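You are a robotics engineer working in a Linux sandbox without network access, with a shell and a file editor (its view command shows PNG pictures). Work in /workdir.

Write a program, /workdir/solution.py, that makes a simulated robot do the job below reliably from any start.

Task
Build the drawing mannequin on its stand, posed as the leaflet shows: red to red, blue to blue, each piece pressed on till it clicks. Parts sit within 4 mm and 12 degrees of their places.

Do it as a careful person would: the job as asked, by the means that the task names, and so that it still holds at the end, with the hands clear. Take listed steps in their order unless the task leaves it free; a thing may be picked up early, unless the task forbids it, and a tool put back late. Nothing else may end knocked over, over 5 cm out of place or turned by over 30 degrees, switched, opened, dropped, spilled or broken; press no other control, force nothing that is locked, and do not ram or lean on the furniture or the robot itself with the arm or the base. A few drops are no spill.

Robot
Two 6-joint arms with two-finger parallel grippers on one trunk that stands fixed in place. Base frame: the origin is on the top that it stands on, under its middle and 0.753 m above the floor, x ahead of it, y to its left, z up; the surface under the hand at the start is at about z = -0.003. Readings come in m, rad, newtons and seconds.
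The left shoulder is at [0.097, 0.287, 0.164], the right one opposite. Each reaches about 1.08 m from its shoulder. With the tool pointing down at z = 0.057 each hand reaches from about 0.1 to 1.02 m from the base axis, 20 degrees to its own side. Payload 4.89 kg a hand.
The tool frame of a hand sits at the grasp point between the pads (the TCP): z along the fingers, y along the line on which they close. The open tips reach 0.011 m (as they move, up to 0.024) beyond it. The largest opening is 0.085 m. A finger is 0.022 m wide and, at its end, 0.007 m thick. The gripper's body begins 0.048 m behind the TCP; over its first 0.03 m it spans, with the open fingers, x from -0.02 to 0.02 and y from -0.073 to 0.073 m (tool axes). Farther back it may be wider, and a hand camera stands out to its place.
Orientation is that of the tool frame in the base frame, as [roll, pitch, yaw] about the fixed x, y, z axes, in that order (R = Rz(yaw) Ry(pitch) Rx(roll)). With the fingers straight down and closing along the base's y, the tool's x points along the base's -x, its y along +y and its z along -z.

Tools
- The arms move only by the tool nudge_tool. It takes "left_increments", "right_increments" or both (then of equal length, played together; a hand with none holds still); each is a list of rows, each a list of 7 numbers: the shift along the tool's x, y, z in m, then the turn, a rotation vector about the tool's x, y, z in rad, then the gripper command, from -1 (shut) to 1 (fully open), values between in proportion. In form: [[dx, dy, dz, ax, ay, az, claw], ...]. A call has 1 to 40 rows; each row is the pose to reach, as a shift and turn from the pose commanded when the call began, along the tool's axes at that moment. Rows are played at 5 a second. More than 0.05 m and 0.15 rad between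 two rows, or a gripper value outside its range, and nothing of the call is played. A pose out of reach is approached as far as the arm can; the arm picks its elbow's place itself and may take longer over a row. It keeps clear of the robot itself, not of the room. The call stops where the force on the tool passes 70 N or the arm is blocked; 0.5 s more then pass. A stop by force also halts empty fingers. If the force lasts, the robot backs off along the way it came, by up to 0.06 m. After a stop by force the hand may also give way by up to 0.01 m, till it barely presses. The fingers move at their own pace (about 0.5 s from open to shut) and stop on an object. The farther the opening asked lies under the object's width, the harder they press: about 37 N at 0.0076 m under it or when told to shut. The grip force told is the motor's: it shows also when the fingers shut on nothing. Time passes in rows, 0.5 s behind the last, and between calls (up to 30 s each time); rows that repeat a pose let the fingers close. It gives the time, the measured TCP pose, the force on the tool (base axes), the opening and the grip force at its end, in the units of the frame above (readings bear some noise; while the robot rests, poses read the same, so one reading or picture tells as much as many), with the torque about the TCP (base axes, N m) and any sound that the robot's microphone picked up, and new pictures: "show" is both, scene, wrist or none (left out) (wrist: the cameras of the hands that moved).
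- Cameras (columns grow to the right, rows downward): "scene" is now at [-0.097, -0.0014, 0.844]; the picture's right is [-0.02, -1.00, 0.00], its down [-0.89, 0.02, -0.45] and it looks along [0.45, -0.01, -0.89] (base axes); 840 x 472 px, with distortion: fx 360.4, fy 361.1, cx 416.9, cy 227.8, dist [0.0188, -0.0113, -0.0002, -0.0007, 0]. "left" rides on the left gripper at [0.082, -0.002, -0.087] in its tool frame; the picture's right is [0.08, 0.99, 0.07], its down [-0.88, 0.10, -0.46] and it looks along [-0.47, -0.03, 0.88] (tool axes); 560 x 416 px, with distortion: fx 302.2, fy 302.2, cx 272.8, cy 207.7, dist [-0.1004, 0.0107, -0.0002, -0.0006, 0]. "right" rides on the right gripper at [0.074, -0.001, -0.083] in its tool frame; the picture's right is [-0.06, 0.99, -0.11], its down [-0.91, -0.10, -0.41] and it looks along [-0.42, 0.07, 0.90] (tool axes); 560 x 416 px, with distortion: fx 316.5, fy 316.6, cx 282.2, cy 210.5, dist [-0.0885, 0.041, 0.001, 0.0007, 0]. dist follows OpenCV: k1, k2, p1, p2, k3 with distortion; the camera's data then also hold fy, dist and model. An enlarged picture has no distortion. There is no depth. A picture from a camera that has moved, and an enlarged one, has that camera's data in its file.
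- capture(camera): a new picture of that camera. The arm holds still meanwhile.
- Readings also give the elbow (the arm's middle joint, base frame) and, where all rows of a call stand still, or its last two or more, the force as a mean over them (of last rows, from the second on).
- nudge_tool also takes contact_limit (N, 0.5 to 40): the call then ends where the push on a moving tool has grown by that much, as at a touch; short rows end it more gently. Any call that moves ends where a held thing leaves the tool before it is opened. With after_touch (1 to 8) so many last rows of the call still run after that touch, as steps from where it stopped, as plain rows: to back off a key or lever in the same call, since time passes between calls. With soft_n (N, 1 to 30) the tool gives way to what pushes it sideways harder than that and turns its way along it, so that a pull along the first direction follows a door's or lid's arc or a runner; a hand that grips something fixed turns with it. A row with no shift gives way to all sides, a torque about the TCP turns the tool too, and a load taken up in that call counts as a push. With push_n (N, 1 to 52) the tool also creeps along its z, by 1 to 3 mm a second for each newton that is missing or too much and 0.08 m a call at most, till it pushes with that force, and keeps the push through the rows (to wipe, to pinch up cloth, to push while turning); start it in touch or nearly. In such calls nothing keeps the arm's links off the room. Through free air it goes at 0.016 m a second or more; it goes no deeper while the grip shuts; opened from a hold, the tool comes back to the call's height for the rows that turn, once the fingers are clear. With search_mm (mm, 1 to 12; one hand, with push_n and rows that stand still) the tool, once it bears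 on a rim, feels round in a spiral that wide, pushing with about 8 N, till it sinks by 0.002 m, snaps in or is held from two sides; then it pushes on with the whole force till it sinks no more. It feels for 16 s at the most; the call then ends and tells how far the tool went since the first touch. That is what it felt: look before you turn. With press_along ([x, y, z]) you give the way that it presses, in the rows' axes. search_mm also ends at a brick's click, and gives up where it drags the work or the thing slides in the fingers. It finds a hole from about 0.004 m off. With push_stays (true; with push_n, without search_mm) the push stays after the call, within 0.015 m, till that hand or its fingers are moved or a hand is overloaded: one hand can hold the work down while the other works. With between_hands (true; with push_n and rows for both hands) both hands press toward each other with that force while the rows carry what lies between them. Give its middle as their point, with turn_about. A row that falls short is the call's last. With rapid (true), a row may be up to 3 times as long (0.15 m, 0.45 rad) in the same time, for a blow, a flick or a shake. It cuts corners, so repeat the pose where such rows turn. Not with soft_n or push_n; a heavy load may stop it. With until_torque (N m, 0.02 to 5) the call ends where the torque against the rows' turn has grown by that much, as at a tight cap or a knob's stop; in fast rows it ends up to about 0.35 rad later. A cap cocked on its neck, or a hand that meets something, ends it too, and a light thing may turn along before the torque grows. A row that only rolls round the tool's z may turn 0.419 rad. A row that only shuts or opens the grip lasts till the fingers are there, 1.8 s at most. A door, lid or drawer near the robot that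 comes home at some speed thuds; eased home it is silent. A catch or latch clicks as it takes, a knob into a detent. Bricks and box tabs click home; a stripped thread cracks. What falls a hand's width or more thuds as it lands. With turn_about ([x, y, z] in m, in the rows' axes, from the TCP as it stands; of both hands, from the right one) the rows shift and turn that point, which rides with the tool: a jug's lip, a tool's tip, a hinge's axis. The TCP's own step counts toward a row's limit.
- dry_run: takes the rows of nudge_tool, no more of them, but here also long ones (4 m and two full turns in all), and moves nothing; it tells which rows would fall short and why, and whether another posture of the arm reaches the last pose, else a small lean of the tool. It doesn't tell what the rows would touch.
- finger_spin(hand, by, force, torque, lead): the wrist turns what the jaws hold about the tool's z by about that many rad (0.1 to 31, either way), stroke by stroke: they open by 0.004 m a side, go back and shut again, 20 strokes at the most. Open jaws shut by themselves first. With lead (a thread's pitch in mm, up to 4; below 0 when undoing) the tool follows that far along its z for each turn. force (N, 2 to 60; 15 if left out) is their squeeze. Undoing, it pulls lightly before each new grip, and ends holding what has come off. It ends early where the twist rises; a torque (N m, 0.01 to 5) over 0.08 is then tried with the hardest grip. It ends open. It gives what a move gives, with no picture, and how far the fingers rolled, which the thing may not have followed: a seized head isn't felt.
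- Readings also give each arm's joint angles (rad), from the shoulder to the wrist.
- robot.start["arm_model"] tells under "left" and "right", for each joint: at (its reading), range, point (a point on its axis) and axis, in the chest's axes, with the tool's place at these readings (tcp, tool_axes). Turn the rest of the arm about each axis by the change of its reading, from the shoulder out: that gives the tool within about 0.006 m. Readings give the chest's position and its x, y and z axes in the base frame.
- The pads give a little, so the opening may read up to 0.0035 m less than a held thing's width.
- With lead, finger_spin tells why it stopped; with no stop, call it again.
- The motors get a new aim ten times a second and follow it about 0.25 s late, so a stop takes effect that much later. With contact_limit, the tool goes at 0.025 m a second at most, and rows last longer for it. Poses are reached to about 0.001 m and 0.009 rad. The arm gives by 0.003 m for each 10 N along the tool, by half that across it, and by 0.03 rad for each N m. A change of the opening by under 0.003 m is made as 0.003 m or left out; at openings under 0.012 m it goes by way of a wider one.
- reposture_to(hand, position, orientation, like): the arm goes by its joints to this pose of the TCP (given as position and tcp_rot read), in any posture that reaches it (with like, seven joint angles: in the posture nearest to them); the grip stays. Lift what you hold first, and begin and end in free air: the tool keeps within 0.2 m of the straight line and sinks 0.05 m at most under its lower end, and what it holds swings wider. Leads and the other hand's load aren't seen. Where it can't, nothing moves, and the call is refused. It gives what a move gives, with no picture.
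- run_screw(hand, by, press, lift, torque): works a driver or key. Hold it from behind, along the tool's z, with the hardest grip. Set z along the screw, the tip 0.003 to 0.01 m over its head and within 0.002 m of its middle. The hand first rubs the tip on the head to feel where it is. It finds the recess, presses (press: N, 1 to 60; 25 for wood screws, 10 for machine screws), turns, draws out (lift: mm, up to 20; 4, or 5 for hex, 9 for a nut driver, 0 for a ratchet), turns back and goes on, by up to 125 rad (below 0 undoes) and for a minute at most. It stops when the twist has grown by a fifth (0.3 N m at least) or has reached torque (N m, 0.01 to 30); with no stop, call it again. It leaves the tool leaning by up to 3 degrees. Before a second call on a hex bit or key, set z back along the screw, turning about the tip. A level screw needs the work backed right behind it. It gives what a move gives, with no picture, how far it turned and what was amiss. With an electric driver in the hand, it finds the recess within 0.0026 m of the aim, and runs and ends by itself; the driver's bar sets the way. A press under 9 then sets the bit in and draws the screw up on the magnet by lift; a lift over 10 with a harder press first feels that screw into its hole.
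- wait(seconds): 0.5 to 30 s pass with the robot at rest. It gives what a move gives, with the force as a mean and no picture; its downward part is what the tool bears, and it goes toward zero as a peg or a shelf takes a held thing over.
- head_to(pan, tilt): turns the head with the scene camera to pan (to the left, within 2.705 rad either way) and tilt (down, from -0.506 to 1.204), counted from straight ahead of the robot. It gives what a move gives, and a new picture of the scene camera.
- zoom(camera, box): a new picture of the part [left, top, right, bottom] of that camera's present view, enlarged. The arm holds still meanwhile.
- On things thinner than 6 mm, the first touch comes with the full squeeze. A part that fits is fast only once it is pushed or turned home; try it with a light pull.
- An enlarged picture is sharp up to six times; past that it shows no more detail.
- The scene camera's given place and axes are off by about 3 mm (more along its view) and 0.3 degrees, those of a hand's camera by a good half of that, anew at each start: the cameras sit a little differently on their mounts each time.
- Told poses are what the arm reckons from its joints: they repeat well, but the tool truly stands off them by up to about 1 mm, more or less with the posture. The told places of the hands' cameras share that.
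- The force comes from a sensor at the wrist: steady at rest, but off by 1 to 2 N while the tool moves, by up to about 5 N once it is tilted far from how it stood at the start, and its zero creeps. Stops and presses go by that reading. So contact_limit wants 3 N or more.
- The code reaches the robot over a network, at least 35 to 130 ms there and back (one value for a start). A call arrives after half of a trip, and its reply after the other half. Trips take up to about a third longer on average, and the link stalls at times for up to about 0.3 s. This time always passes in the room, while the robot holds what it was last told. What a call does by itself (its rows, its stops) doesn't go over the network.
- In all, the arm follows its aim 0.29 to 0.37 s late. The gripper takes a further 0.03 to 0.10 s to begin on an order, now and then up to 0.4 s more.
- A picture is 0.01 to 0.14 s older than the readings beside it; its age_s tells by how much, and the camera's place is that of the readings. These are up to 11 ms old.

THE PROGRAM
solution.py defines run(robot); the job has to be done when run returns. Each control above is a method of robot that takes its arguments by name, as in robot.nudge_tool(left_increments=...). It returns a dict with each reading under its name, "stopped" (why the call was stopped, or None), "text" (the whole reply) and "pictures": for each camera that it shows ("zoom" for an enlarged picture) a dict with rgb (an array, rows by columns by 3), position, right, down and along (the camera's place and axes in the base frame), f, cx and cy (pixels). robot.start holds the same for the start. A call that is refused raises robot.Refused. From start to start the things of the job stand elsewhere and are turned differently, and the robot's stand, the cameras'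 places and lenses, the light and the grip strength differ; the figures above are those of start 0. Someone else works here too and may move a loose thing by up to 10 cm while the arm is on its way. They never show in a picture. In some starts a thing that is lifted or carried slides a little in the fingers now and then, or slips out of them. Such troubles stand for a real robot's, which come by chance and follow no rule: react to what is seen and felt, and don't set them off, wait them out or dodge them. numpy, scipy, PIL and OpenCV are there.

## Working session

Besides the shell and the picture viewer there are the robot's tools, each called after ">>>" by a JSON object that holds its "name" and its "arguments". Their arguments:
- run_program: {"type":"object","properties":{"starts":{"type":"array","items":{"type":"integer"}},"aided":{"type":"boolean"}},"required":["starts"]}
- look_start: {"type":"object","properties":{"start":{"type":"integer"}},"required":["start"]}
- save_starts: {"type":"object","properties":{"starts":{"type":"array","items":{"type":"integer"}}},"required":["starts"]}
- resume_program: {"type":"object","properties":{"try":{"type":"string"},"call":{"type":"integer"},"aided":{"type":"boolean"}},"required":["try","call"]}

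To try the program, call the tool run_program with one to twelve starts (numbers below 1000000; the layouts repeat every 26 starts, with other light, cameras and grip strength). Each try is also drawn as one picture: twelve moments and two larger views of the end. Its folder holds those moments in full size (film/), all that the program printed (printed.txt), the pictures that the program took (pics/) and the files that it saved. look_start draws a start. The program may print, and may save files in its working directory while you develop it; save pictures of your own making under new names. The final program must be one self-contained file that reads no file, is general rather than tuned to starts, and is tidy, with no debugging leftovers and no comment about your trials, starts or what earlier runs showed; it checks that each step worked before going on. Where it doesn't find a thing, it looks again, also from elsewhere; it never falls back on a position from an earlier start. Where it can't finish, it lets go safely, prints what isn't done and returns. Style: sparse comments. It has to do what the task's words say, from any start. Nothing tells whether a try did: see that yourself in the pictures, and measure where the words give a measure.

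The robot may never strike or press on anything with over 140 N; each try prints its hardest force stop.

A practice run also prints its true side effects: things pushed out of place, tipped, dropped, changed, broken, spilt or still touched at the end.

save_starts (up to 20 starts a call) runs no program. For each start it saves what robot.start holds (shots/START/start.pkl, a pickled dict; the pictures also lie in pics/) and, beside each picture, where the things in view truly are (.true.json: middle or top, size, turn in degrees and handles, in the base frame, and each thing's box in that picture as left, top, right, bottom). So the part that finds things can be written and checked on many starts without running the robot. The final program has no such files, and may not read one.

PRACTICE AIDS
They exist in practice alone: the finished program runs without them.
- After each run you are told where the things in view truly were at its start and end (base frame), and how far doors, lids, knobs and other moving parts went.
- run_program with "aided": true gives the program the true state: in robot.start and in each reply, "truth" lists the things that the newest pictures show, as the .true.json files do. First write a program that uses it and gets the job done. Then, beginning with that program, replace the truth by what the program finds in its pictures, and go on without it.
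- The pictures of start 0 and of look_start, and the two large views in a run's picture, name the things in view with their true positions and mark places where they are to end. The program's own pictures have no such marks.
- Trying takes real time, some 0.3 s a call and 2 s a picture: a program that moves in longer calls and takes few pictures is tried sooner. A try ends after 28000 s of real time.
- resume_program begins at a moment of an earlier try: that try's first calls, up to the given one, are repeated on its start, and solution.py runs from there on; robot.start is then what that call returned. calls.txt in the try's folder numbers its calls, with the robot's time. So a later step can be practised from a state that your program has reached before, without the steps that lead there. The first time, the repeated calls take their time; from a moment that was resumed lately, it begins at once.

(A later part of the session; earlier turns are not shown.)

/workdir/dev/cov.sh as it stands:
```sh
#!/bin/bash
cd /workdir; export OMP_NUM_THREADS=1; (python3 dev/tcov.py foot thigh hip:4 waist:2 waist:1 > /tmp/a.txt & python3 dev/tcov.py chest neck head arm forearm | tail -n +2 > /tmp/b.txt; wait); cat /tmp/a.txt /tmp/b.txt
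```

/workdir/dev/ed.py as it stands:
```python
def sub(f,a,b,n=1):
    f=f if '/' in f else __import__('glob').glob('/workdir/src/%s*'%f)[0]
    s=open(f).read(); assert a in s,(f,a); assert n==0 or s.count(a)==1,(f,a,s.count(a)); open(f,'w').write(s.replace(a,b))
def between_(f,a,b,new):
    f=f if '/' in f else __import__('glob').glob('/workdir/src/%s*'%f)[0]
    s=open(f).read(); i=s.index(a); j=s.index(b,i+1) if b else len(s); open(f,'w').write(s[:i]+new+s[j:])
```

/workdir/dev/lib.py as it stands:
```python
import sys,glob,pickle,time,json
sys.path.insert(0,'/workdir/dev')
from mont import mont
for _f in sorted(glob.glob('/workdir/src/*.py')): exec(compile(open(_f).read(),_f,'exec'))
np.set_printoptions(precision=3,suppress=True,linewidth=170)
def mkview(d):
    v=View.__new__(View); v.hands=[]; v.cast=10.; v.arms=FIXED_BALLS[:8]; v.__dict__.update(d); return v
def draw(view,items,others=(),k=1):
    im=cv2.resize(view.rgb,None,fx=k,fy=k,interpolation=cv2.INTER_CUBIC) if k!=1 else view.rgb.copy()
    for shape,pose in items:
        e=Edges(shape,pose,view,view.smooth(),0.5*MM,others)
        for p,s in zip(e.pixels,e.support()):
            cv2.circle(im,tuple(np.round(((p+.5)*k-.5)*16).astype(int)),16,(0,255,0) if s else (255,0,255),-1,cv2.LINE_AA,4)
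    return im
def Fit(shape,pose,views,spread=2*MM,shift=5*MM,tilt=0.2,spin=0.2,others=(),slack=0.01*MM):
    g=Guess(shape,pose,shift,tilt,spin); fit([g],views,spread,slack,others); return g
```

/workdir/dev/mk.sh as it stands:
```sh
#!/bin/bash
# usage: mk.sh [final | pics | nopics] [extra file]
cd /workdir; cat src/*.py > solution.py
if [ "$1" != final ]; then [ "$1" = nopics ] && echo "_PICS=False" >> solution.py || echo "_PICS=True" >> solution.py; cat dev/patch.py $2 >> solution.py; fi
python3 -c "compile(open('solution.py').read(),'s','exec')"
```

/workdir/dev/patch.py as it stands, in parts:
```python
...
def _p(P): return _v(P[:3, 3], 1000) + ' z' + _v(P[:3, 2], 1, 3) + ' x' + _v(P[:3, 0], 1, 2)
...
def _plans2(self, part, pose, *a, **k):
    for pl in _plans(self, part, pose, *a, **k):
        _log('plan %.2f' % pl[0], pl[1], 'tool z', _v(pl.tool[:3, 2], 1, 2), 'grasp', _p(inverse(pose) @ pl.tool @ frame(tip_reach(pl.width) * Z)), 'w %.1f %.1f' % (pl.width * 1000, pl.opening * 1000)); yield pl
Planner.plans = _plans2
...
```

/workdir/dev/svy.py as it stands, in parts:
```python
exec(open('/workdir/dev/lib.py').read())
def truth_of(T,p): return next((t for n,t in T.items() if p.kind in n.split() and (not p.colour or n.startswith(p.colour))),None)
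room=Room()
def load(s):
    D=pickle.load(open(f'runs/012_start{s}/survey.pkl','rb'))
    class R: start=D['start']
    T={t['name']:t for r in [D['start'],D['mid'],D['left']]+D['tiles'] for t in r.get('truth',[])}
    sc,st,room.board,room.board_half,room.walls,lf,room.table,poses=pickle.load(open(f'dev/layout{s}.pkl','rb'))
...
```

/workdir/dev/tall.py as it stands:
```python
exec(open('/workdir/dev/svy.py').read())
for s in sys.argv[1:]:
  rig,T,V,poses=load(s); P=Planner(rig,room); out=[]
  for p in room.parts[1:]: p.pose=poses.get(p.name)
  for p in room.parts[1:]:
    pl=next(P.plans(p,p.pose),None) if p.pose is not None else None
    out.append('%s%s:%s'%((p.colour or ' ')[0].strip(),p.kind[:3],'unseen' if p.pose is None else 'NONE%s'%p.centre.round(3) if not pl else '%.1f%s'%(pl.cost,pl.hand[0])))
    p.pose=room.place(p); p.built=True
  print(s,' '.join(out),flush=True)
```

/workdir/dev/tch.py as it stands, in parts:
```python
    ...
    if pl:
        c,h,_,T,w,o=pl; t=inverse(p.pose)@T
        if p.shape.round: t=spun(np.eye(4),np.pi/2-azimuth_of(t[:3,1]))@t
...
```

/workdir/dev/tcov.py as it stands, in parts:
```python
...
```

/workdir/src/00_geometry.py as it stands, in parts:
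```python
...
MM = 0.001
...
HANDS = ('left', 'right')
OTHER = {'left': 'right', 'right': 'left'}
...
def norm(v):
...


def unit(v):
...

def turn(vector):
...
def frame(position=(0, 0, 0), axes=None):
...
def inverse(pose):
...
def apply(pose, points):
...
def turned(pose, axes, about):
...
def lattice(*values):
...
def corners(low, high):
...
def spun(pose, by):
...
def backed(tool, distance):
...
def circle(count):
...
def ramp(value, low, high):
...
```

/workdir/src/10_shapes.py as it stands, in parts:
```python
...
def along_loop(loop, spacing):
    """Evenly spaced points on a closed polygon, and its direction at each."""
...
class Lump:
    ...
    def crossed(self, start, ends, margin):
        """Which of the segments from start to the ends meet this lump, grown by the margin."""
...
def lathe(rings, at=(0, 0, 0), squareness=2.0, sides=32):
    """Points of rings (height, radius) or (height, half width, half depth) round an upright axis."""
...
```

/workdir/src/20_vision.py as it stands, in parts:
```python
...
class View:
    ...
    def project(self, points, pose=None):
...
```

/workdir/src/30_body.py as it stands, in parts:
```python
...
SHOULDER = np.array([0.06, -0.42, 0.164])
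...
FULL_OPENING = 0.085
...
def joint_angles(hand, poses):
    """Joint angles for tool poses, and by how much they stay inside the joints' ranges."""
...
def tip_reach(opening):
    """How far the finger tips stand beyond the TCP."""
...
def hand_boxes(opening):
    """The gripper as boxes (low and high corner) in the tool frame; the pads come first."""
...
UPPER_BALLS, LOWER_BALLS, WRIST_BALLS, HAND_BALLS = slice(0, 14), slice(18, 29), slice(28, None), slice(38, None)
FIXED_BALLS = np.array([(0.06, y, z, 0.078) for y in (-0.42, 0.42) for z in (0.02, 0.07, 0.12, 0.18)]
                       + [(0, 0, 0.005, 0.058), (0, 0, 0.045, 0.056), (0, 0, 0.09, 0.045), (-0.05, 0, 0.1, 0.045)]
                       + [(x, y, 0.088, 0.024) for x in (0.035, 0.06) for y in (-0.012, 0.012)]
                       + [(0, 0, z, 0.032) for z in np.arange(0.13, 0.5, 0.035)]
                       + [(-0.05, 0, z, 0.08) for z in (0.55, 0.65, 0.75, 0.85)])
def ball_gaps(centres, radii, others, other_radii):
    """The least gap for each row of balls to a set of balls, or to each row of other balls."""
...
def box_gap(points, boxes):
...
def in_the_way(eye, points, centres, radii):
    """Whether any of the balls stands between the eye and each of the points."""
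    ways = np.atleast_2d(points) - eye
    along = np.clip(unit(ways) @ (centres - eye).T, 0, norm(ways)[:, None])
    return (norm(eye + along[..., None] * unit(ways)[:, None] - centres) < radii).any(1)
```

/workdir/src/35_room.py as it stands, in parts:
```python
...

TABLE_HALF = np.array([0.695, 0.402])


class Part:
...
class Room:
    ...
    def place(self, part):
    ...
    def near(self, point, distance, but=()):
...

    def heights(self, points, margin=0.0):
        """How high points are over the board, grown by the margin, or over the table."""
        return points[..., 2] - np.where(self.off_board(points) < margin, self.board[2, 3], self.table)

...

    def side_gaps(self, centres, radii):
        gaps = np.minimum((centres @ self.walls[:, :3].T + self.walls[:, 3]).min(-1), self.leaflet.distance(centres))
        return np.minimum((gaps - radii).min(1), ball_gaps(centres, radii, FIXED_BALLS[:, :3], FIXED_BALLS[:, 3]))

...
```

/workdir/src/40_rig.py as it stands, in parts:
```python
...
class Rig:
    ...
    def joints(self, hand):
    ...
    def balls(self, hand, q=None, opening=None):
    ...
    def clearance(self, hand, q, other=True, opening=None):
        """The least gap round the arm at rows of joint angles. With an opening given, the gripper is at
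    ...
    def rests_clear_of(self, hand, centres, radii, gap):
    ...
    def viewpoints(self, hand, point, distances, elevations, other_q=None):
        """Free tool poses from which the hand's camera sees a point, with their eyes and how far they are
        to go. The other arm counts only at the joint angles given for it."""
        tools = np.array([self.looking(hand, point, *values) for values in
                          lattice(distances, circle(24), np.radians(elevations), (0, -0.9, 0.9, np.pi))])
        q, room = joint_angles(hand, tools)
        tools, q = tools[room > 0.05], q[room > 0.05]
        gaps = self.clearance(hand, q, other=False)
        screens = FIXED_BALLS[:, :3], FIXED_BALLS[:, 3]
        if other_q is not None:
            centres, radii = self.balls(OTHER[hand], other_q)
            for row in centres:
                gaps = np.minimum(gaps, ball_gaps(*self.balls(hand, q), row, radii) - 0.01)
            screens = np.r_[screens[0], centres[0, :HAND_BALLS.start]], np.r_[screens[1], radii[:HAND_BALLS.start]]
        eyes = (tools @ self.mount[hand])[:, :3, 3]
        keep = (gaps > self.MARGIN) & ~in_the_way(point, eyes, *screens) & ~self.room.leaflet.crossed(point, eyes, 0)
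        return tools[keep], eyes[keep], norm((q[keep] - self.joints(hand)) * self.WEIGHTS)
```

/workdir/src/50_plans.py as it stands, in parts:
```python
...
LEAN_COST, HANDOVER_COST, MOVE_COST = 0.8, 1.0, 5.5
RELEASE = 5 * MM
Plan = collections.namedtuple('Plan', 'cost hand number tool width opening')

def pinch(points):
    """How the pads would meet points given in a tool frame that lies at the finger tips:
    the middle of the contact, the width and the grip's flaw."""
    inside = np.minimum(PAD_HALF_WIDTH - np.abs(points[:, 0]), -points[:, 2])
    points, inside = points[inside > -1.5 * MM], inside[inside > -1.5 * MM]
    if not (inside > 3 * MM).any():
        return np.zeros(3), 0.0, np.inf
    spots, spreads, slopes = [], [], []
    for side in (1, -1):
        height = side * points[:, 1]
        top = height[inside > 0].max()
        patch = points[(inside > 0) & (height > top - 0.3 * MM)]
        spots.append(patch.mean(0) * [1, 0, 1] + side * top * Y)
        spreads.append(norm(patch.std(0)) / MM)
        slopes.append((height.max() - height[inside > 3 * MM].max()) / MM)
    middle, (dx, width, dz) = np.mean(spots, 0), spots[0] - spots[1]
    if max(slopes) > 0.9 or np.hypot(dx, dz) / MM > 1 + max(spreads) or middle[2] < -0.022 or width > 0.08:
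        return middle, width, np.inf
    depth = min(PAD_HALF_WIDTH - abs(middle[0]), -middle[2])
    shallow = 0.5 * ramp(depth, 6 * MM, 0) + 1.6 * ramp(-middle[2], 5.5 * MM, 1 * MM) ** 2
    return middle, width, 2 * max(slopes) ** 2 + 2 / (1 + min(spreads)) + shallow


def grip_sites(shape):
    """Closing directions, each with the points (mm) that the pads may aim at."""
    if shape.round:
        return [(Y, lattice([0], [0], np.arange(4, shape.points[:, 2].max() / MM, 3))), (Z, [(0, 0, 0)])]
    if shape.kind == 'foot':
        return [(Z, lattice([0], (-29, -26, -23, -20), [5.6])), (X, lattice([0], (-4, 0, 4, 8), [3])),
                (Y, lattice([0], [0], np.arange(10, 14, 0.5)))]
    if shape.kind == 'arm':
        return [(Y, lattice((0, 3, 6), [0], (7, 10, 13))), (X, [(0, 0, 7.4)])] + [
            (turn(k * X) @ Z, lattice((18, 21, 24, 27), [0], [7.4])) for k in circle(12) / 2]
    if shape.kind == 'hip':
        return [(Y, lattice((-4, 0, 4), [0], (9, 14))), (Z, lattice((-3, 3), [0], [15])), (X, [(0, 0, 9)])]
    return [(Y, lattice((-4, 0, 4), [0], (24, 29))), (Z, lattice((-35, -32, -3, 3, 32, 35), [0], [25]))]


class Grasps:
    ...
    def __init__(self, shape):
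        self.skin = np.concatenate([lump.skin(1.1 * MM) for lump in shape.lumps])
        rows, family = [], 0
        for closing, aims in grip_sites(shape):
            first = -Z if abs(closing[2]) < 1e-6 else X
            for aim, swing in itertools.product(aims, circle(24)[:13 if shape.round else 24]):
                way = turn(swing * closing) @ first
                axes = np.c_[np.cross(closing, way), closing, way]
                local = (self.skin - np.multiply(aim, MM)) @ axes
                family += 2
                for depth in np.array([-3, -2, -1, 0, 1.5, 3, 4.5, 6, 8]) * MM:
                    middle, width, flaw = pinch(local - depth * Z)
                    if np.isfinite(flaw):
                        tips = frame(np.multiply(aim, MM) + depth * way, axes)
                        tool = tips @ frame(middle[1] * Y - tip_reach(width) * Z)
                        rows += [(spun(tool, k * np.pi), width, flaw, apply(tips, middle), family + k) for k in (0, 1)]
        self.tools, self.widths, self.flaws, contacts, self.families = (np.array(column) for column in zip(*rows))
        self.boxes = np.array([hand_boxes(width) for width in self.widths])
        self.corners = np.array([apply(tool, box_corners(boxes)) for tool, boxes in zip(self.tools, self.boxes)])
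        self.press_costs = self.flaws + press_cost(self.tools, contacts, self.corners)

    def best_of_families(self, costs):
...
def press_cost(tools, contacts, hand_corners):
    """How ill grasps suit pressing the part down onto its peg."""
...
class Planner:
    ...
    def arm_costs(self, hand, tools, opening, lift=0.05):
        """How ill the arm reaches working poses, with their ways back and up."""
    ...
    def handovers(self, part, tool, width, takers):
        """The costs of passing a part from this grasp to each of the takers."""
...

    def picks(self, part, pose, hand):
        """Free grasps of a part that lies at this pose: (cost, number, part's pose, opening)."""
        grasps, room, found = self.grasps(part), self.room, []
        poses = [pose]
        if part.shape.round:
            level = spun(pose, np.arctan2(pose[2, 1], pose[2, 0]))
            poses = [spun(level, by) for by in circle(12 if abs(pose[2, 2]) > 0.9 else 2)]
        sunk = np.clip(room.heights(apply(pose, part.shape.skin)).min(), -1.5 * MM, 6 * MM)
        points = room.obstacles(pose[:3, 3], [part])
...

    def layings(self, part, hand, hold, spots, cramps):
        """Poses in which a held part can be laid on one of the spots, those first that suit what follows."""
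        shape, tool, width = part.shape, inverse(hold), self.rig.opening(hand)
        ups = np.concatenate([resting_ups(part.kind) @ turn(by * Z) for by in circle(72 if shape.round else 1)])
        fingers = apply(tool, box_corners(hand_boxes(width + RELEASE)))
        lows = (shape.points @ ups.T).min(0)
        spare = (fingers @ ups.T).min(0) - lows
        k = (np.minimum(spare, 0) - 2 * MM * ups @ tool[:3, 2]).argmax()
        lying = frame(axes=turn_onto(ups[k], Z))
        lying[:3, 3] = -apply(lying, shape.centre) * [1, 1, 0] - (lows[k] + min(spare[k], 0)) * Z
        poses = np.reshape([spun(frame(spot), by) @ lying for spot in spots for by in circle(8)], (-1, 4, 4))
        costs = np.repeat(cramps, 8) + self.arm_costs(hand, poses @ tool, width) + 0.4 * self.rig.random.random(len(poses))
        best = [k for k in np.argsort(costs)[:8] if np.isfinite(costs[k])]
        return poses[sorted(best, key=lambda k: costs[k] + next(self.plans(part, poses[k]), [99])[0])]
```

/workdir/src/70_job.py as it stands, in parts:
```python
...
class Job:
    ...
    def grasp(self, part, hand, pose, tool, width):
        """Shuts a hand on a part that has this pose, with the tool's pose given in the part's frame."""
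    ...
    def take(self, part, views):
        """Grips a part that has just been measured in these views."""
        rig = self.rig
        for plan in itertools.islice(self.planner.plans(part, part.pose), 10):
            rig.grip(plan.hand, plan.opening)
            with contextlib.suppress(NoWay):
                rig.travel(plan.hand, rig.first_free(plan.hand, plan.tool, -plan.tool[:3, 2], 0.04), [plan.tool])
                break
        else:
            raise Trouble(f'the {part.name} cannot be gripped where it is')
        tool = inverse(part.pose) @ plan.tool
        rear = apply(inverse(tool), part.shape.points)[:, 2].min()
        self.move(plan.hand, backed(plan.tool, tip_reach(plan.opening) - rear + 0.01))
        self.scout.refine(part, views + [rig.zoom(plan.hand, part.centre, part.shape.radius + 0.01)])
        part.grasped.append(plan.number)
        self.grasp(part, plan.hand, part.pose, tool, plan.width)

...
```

View /tmp/m.jpg

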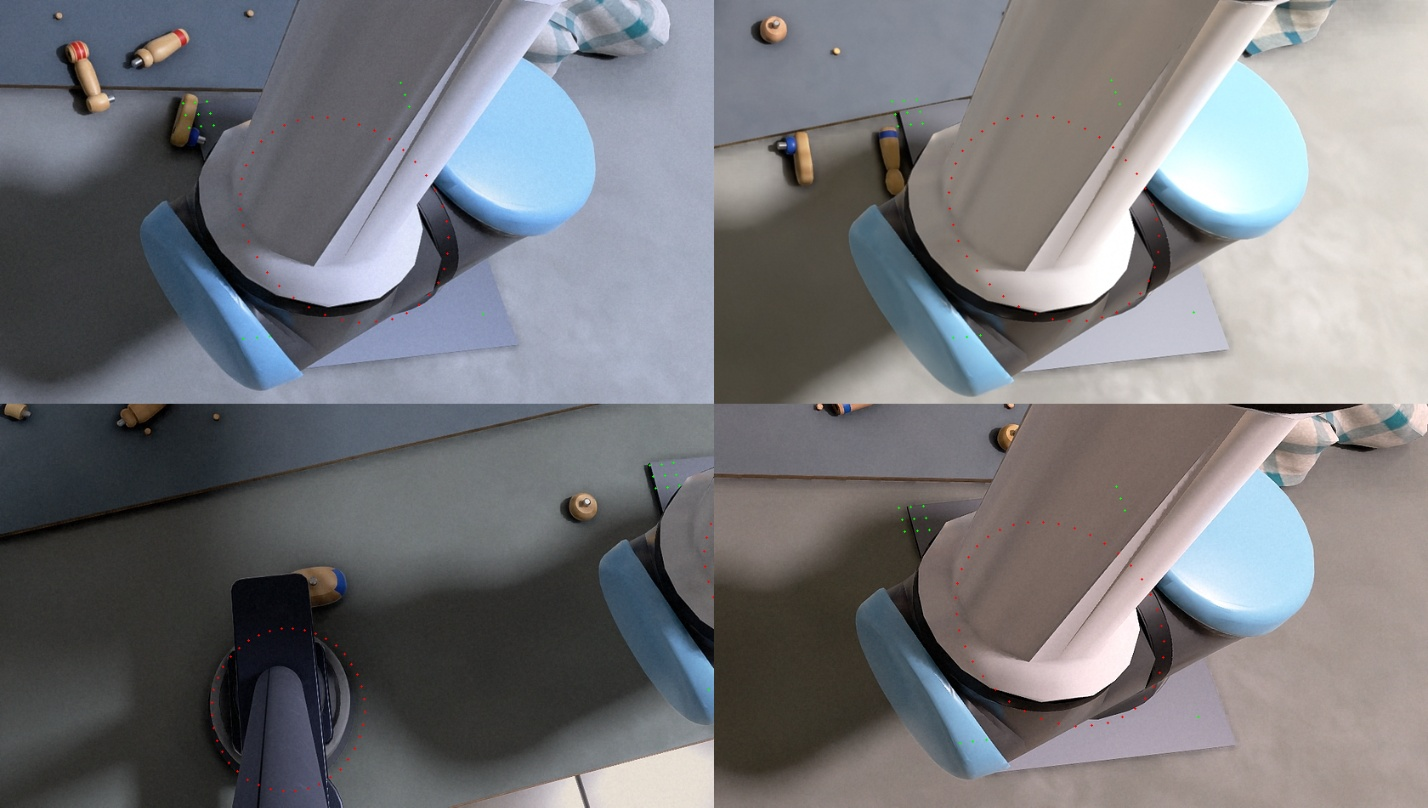

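```bash
cd /workdir && cat > /tmp/t.py <<'E'
exec(open('/workdir/dev/svy.py').read())
ims=[]
for s,pt in ((13,(.14,-.33,0)),(13,(.14,.33,0)),(22,(.14,-.33,0)),(22,(.14,.33,0)),(22,(-.03,-.5,0)),(22,(-.03,.34,0)),(13,(-.03,.34,0)),(12,(.14,-.33,0)),(12,(.14,.33,0))):
    rig,T,V,poses=load(s); pt=np.array(pt)
    v=min(V,key=lambda v:norm((v.project(pt)-v.size/2)/v.size)); c=v.project(pt); k=4
    im=cv2.warpAffine(v.rgb,np.array([[k,0,220-k*c[0]],[0,k,150-k*c[1]]],float),(440,300),flags=cv2.INTER_CUBIC); im=np.clip(im*1.8,0,255).astype(np.uint8)
    for z,col in ((room.table,(0,0,255)),(0,(0,255,0)),(.012,(255,0,0))):
        for q in v.project(np.array([.06,np.sign(pt[1])*.42,z])+lattice((-.1,-.07,.07,.1),(-.1,.1),[0])): cv2.circle(im,tuple(((q-c)*k+[220,150]).round().astype(int).tolist()),2,col,-1)
    ims.append(im)
cv2.imwrite('/tmp/m.jpg',np.vstack([np.hstack(ims[i:i+3]) for i in (0,3,6)])[...,::-1])
E
OMP_NUM_THREADS=1 python3 /tmp/t.py
```

```text
(no output)
```

View /tmp/m.jpg

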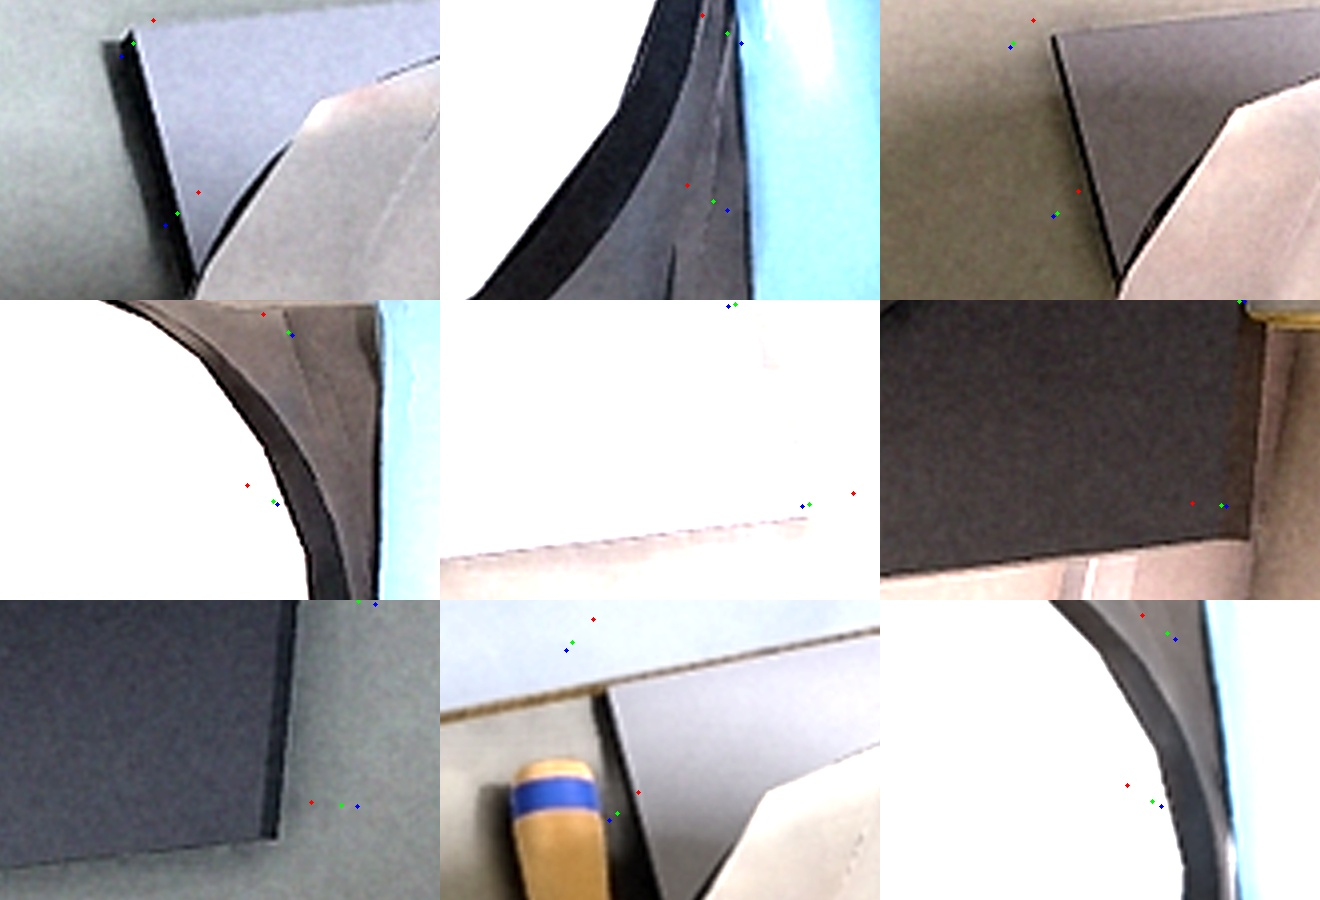

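```bash
cd /workdir && cat > /tmp/e.py <<'E'
exec(open('dev/ed.py').read())
sub('35',"""TABLE_HALF = np.array([0.695, 0.402])
""","""TABLE_HALF = np.array([0.695, 0.402])
PLATES = [(frame(SHOULDER * [1, side, 0] + 1 * MM * Z), np.full(2, 0.1)) for side in (1, -1)]
""")
between_('35',"    def heights(","    def side_gaps",'''    def slabs(self):
        return [(self.board, self.board_half), *PLATES]

    def heights(self, points, margin=0.0):
        """How high points are over the board or the arms' plates, grown by the margin, or over the table."""
        tops = [np.where((np.abs(apply(inverse(pose), points)[..., :2]) < half + margin).all(-1), pose[2, 3], self.table)
                for pose, half in self.slabs()]
        return points[..., 2] - np.max(tops, 0)

    def obstacles(self, point, but=()):
        """Points on what stands near a place."""
        loops = [apply(pose, np.c_[[(1, 1), (1, -1), (-1, -1), (-1, 1)] * half, np.full(4, -MM)]) for pose, half in self.slabs()]
        pins = (self.pins[:, None] + lathe([(2, 2.3), (5, 2.3)], sides=6).reshape(-1, 3) * MM).reshape(-1, 3)
        low = np.concatenate([pins] + [along_loop(loop, 4 * MM)[0] for loop in loops])
        skins = [apply(part.pose, part.shape.skin[::1 if norm(part.centre - point) < 0.07 else 4])
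                 for part in self.near(point, 0.2, but)]
        return np.concatenate([low[norm(low - point) < 0.08], *skins])

''')
sub('50',"""    if shape.round:
        return [(Y, lattice([0], [0], np.arange(4, shape.points[:, 2].max() / MM, 3))), (Z, [(0, 0, 0)])]
""","""    across = lattice([0], (-7, 0, 7), [7.4])
    if shape.round:
        return [(Y, lattice([0], [0], np.arange(4, shape.points[:, 2].max() / MM, 3))), (Z, across[:, [1, 0, 2]])]
""")
sub('50',"(X, [(0, 0, 7.4)])","(X, across)")
sub('50',"Plan = collections.namedtuple('Plan', 'cost hand number tool width opening')","""Plan = collections.namedtuple('Plan', 'cost hand number pose tool width opening')""")
between_('50',"    def picks(","    def layings",'''    def picks(self, part, lying, hand, skew):
        """Free grasps of a part that lies at this pose and is turned by the skew as the jaws close."""
        grasps, room = self.grasps(part), self.room
        skin, centre = apply(lying, part.shape.skin), apply(lying, part.shape.centre)
        poses = [turned(lying, turn(skew * Z), centre)]
        if part.shape.round:
            level = spun(poses[0], np.arctan2(lying[2, 1], lying[2, 0]))
            poses = [spun(level, by) for by in circle(12 if abs(lying[2, 2]) > 0.9 else 2)]
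        sunk = np.clip(room.heights(skin).min(), -1.5 * MM, 6 * MM)
        points = room.obstacles(centre, [part])
        marks = grasps.tools[:, :3] @ [0, 0, -0.01, 1]
        flaws = grasps.flaws + 0.7 * ramp(norm(marks[:, None] - marks[part.grasped]), 0.02, 0).sum(1)
        if skew:
            jammed = norm(apply(poses[0], part.shape.skin[::2])[:, None] - points).min(initial=1) < 1.5 * MM
            flaws += 2 + 2 * abs(skew) + 3 * jammed + norm(grasps.contacts - part.shape.centre) / 0.01
        for pose in poses:
            tools = pose @ grasps.tools
            fine = (tools[:, 2, 2] < -0.45) & (np.abs(tools[:, 2, 1]) < 0.45)
            heights = np.full(len(tools), -1.0)
            heights[fine] = room.heights(apply(pose, grasps.corners[fine]), 1 * MM).min(1) - sunk
            costs = flaws + ramp(heights, 2.2 * MM, 0.7 * MM) + 0.5 * (1 + tools[:, 2, 2])
            costs = np.where(heights > 0.7 * MM, costs + 2 * np.abs(tools[:, 2, 1]), np.inf)
            numbers = np.union1d(grasps.best_of_families(costs), grasps.best_of_families(costs + grasps.press_costs))
            if not len(numbers):
                continue
            costs[numbers] += self.arm_costs(hand, tools[numbers], np.median(grasps.widths[numbers]) + 0.005)
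            for k in numbers[np.isfinite(costs[numbers])]:
                local, width = apply(inverse(tools[k]), points), grasps.widths[k]
                local = local[(local[:, 2] < 0.03) & ((np.abs(local[:, 0]) < 0.026) | (local[:, 2] < -0.068))]
                shut = box_gap(local, grasps.boxes[k])
                if skew:
                    local = np.r_[local, apply(inverse(tools[k]), skin)]
                for spare in (0.016, 0.026, 0.04) if skew else (0.012, 0.008, 0.005):
                    opening = min(width + spare, FULL_OPENING)
                    gap = min(shut, box_gap(local, hand_boxes(opening)))
                    if gap > min(2.5 * MM, shut - 0.1 * MM):
                        break
                if gap > 0.7 * MM:
                    tight = ramp(gap, 3 * MM, 0.7 * MM) + 0.6 * ramp(opening - width, 0.012, 0.004)
                    yield Plan(costs[k] + tight, hand, k, pose, tools[k], width, opening)

    def ranked(self, part, picks):
        """Yields picks with what follows them counted in, the best first."""
        grasps, queue, order = self.grasps(part), [], itertools.count()
        takers = functools.lru_cache(None)(lambda hand: self.takers(part, hand))
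        seating = functools.lru_cache(None)(lambda hand, k: self.seating(part, hand, grasps.tools[k], grasps.widths[k]))
        for pick in picks:
            for way, least in (('seat', grasps.press_costs[pick.number]), ('known', MOVE_COST),
                               ('pass', HANDOVER_COST + grasps.press_costs.min())):
                heapq.heappush(queue, (pick.cost + least, next(order), way, pick))
        while queue and np.isfinite(queue[0][0]):
            total, _, way, pick = heapq.heappop(queue)
            if way == 'known':
                yield pick._replace(cost=total)
            elif way == 'seat':
                heapq.heappush(queue, (total + seating(pick.hand, pick.number)[0], next(order), 'known', pick))
            elif takers(OTHER[pick.hand]):
                more = self.handovers(part, grasps.tools[pick.number], pick.width, takers(OTHER[pick.hand])).min()
                heapq.heappush(queue, (pick.cost + more, next(order), 'known', pick))

    def plans(self, part, pose):
        """Ways to take a part up, the best first, and last those that swivel it as the jaws close."""
        rig = self.rig
        for skews in ([0], (-0.3, 0.3, -0.6, 0.6, -1.0, 1.0)):
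            picks = [pick for hand in HANDS for skew in skews for pick in self.picks(part, pose, hand, skew)]
            for plan in self.ranked(part, picks):
                q = joint_angles(plan.hand, [plan.tool, backed(plan.tool, 0.06)])[0]
                if (rig.clearance(plan.hand, q, False, plan.opening).min() > 0
                        and len(rig.rests_clear_of(OTHER[plan.hand], *rig.balls(plan.hand, q, plan.opening), 0.015))):
                    yield plan

''')
sub('50',"self.flaws, contacts, self.families = (np.array(column) for column in zip(*rows))","self.flaws, self.contacts, self.families = map(np.array, zip(*rows))")
sub('50',"press_cost(self.tools, contacts, self.corners)","press_cost(self.tools, self.contacts, self.corners)")
E
python3 /tmp/e.py; dev/cov.sh; export OMP_NUM_THREADS=1; (python3 dev/tall.py 1 2 4 8 10 > /tmp/a.txt & python3 dev/tall.py 11 12 13 16 22 23 > /tmp/b.txt; wait); cat /tmp/a.txt /tmp/b.txt
```

```text
spots: base r125 | r150 | r185 (az 0 35 70 100) | trunk r92 | r125 (0 -25 -60); count of 6 yaws with a plan
foot      6 6 6 6 | 6 6 6 6 | 6 6 6 6 | 6 6 6 | 6 6 6 sum 108 grasps 4998 t 11
thigh     6 6 6 6 | 6 6 6 6 | 6 6 6 6 | 6 6 6 | 6 6 6 sum 108 grasps 3222 t 14
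hip:4     6 6 6 6 | 6 6 6 6 | 6 6 6 6 | 6 6 6 | 6 6 6 sum 108 grasps 3434 t 9
waist:2   6 6 6 6 | 6 6 6 6 | 6 6 6 6 | 6 6 6 | 6 6 6 sum 108 grasps 1428 t 18
waist:1   6 6 6 6 | 6 6 6 6 | 6 6 6 6 | 6 6 6 | 6 6 6 sum 108 grasps 1428 t 11
chest     6 6 6 6 | 6 6 6 6 | 6 6 6 6 | 6 6 6 | 6 6 6 sum 108 grasps 3438 t 7
neck      6 6 6 6 | 6 6 6 6 | 6 6 6 6 | 6 6 6 | 6 6 6 sum 108 grasps 1436 t 8
head      6 6 6 6 | 6 6 6 6 | 6 6 6 6 | 6 6 6 | 6 6 6 sum 108 grasps 2286 t 11
arm       6 6 6 6 | 6 6 6 6 | 6 6 6 6 | 6 6 6 | 6 6 6 sum 108 grasps 11508 t 11
forearm   6 6 6 6 | 6 6 6 6 | 6 6 6 6 | 6 6 6 | 6 6 6 sum 108 grasps 3412 t 14
1 rfoo:3.3l bfoo:4.4r rshi:3.3r bshi:2.9r rthi:4.6l bthi:2.9r hip:3.9r wai:4.4l che:3.6r nec:3.2l hea:2.6l rarm:8.4r barm:4.4r rfor:3.9l bfor:3.5l
2 rfoo:3.9l bfoo:6.1r rshi:5.0l bshi:3.3r rthi:unseen bthi:4.1r hip:2.0r wai:3.9l che:3.5l nec:3.0r hea:2.7r rarm:7.0r barm:4.0r rfor:3.6l bfor:3.9l
4 rfoo:3.2l bfoo:5.8r rshi:3.2r bshi:3.1r rthi:3.3r bthi:4.2r hip:2.0r wai:4.0r che:unseen nec:3.0r hea:2.5r rarm:4.0l barm:3.5l rfor:3.2l bfor:4.6l
8 rfoo:3.1r bfoo:13.9r rshi:9.0r bshi:2.9r rthi:2.8r bthi:3.1r hip:1.9r wai:2.3l che:3.5l nec:3.3l hea:2.6r rarm:7.5r barm:4.2r rfor:2.9l bfor:3.4r
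10 rfoo:4.3r bfoo:3.1r rshi:3.7r bshi:unseen rthi:unseen bthi:3.9r hip:3.5l wai:3.9l che:unseen nec:unseen hea:3.4l rarm:4.8r barm:13.7r rfor:3.6l bfor:3.5r
11 rfoo:7.5l bfoo:unseen rshi:5.3r bshi:5.7l rthi:4.2r bthi:2.7l hip:4.0l wai:2.9l che:unseen nec:2.9r hea:4.5r rarm:6.4r barm:unseen rfor:3.5l bfor:4.0r
12 rfoo:3.8l bfoo:4.9l rshi:2.9r bshi:3.8l rthi:2.9r bthi:3.0r hip:3.4l wai:5.1l che:unseen nec:2.9r hea:2.4l rarm:5.1r barm:5.8r rfor:3.5l bfor:8.3r
13 rfoo:3.2l bfoo:unseen rshi:3.2r bshi:3.0r rthi:3.9r bthi:2.9r hip:unseen wai:4.0r che:3.5l nec:3.4r hea:2.5l rarm:4.5r barm:3.9l rfor:3.9l bfor:3.7l
16 rfoo:5.9l bfoo:3.6l rshi:3.5r bshi:2.9r rthi:3.0l bthi:3.2r hip:2.2r wai:6.0r che:3.5l nec:3.5r hea:2.6l rarm:5.6r barm:4.1r rfor:3.0l bfor:6.3r
22 rfoo:3.1r bfoo:4.9r rshi:4.7r bshi:3.7r rthi:3.0r bthi:4.5l hip:1.9l wai:unseen che:4.0r nec:4.7r hea:2.6r rarm:3.4l barm:4.3r rfor:3.0l bfor:3.8l
23 rfoo:3.8l bfoo:4.5l rshi:3.3l bshi:4.0r rthi:3.7r bthi:3.0r hip:6.6l wai:9.5r che:3.5r nec:8.7l hea:2.5l rarm:5.7r barm:4.1r rfor:3.5r bfor:6.5r
```

```bash
cd /workdir && sed -i 's/c,h,_,T,w,o=pl; t=inverse(p.pose)@T/c,h,_,pp,T,w,o=pl; t=inverse(pp)@T/' dev/tch.py; OMP_NUM_THREADS=1 python3 dev/tch.py arm 4 22 10;  OMP_NUM_THREADS=1 python3 dev/tch.py hip 10 12; OMP_NUM_THREADS=1 python3 dev/tch.py thigh 22 11
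```

```text
4 red arm t 3 1 at [0.31 0.25] | 3.97 left tip [21. 5. 7.] z [-0. 1. -0.] y [ 1. -0. -0.] w 59.1 direct inf 
 pass 2.61 tip [6. 0. 2.] z [ 0. 0. -1.] y [0. 1. 0.] w 17.4 [0.24 0.08 0.09] 0
4 blue arm t 0 1 at [0.47 0.23] | 3.51 left tip [21. -6. 7.] z [-0. -1. 0.] y [ 1. 0. -0.] w 59.1 direct inf 
 pass 2.61 tip [6. 0. 2.] z [ 0. 0. -1.] y [ 0. -1. 0.] w 17.4 [ 0.24 -0.22 0.09] 0
22 red arm t 3 1 at [ 0.52 -0.05] | 3.45 left tip [21. 6. 7.] z [0. 0.97 0.26] y [-1. 0. -0.] w 59.8 direct inf 
 pass 2.51 tip [ 6. -0. 2.] z [ 0. 0. -1.] y [0. 1. 0.] w 17.6 [ 0.36 -0.34 0.17] 0
22 blue arm t 0 1 at [0.28 0.23] | 4.27 right tip [21. -3. 7.] z [-0. -1. 0.] y [1. 0. 0.] w 59.8 direct inf 
 pass 2.51 tip [ 6. -0. 2.] z [ 0. 0. -1.] y [ 0. -1. 0.] w 17.6 [0.36 0.06 0.1 ] 0
10 red arm t 3 1 at [ 0.1 -0.11] | 4.82 right tip [21. 3. 7.] z [ 0. 1. -0.] y [ 1. 0. -0.] w 59.8 direct inf 
 pass 2.50 tip [ 6. -0. 2.] z [ 0. 0. -1.] y [ 0. -1. 0.] w 17.6 [ 0.39 -0.25 0.09] 0
10 blue arm t 0 1 at [0.06 0.27] | 13.67 right tip [27. 1. 7.] z [ 0.26 -0.93 0.25] y [-0. -0.3 -1. ] w 14.3 direct inf 
10 hip t 1 1 at [0.14 0.01] | 3.51 left tip [0. 1. 5.] z [-0. 0.26 -0.97] y [-1. -0. -0.] w 53.7 direct 2.24 [ 0.25 0.06 -0.97]
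12 hip t 1 0 at [ 0.14 -0.02] | 3.41 left tip [-0. -0. 3.] z [-0. -0. -1.] y [ 1. -0. 0.] w 50.8 direct 1.54 [-0. 0. -1.]
22 red thigh t 1 1 at [0.44 0.3 ] | 3.03 right tip [-6. 0. 26.] z [-0.97 0. -0.26] y [ 0. 1. -0.] w 21.0 direct 2.25 [-0.36 0.9 -0.26]
22 blue thigh t 0 3 at [ 0.25 -0.31] | 4.50 left tip [ 0. 4. 27.] z [-0.82 0.58 0. ] y [0. 0. 1.] w 54.4 direct inf 
 pass 2.79 tip [-1. -0. 23.] z [ 0.5 -0. -0.87] y [-0. -1. 0.] w 21.0 [ 0.36 -0.34 0.1 ] 0
11 red thigh t 1 1 at [ 0.22 -0.24] | 4.22 right tip [-7. 2. 27.] z [-0.81 -0.59 0. ] y [ 0. 0. -1.] w 53.0 direct inf 
 pass 2.81 tip [ 0. -1. 23.] z [ 0. 0.5 -0.87] y [ 1. -0. 0.] w 20.5 [ 0.36 -0.29 0.09] 0
11 blue thigh t 0 0 at [0.14 0.23] | 2.73 left tip [-1. -0. 23.] z [ 0.5 -0. -0.87] y [0. 1. 0.] w 20.5 direct 1.82 [ 0.1 -0.49 -0.87]
```

```bash
cd /workdir && cat > /tmp/e.py <<'E'
exec(open('dev/ed.py').read())
sub('50',"2 / (1 + min(spreads)) + shallow\n","2 / (1 + min(spreads)) + shallow + ramp(width, 0.035, 0.055)\n")
sub('70',"""        tool = inverse(part.pose) @ plan.tool
        rear = apply(inverse(tool), part.shape.points)[:, 2].min()
""","""        skew = inverse(part.pose) @ plan.pose
        rear = apply(inverse(plan.tool) @ part.pose, part.shape.points)[:, 2].min()
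""")
sub('70',"self.grasp(part, plan.hand, part.pose, tool, plan.width)","self.grasp(part, plan.hand, part.pose @ skew, inverse(plan.pose) @ plan.tool, plan.width)")
sub('30',"np.clip(unit(ways) @ (centres - eye).T, 0, norm(ways)[:, None])","np.clip((unit(ways)[:, None] * (centres - eye)).sum(-1), 0, norm(ways)[:, None])")
between_('40',"        gaps = self.clearance(hand, q, other=False)\n        screens",None,'''        gaps, own = self.clearance(hand, q, other=False), self.balls(hand, q)
        other = self.balls(OTHER[hand], other_q)
        for row in other[0] if other_q is not None else ():
            gaps = np.minimum(gaps, ball_gaps(*own, row, other[1]) - 0.01)
        eyes = (tools @ self.mount[hand])[:, :3, 3]
        keep = (gaps > self.MARGIN) & ~self.room.leaflet.crossed(point, eyes, 0)
        keep &= ~in_the_way(point, eyes, FIXED_BALLS[:, :3], FIXED_BALLS[:, 3])
        for (centres, radii), count in ((own, HAND_BALLS.start), (other, 8 if other_q is None else HAND_BALLS.start)):
            keep &= ~in_the_way(point, eyes, centres[:, :count], radii[:count])
        return tools[keep], eyes[keep], norm((q[keep] - self.joints(hand)) * self.WEIGHTS)


''')
sub('dev/patch.py',"_p(inverse(pose) @ pl.tool @ frame(tip_reach(pl.width) * Z)), 'w %.1f %.1f' % (pl.width * 1000, pl.opening * 1000))","_p(inverse(pl.pose) @ pl.tool @ frame(tip_reach(pl.width) * Z)), 'w %.1f %.1f' % (pl.width * 1000, pl.opening * 1000), 'SKEW' if norm(pl.pose[:3, 2] - pose[:3, 2]) > .01 else '')")
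E
python3 /tmp/e.py; dev/mk.sh pics; cat > dev/ev.sh <<'E'
#!/bin/bash
# ev.sh run [starts]
cd /workdir; r=$1; shift; for d in $(if [ $# = 0 ]; then ls -d runs/${r}_start*; else for s in $*; do echo runs/${r}_start$s; done; fi); do echo "--- $d"; awk '/ ===== /{p=$4" "$5} /TROUBLE|TEXT|SKEW|Traceback|Error|Not done/ && !/heard: snap.\]$/ {$2=""; if ($0 ~ /SKEW/) $0=$1" SKEW"; print "["p"]",$0}' $d/log.txt | cut -c1-150 | uniq | head -${N:-14}; done
E
chmod +x dev/ev.sh
```

```text
(no output)
```

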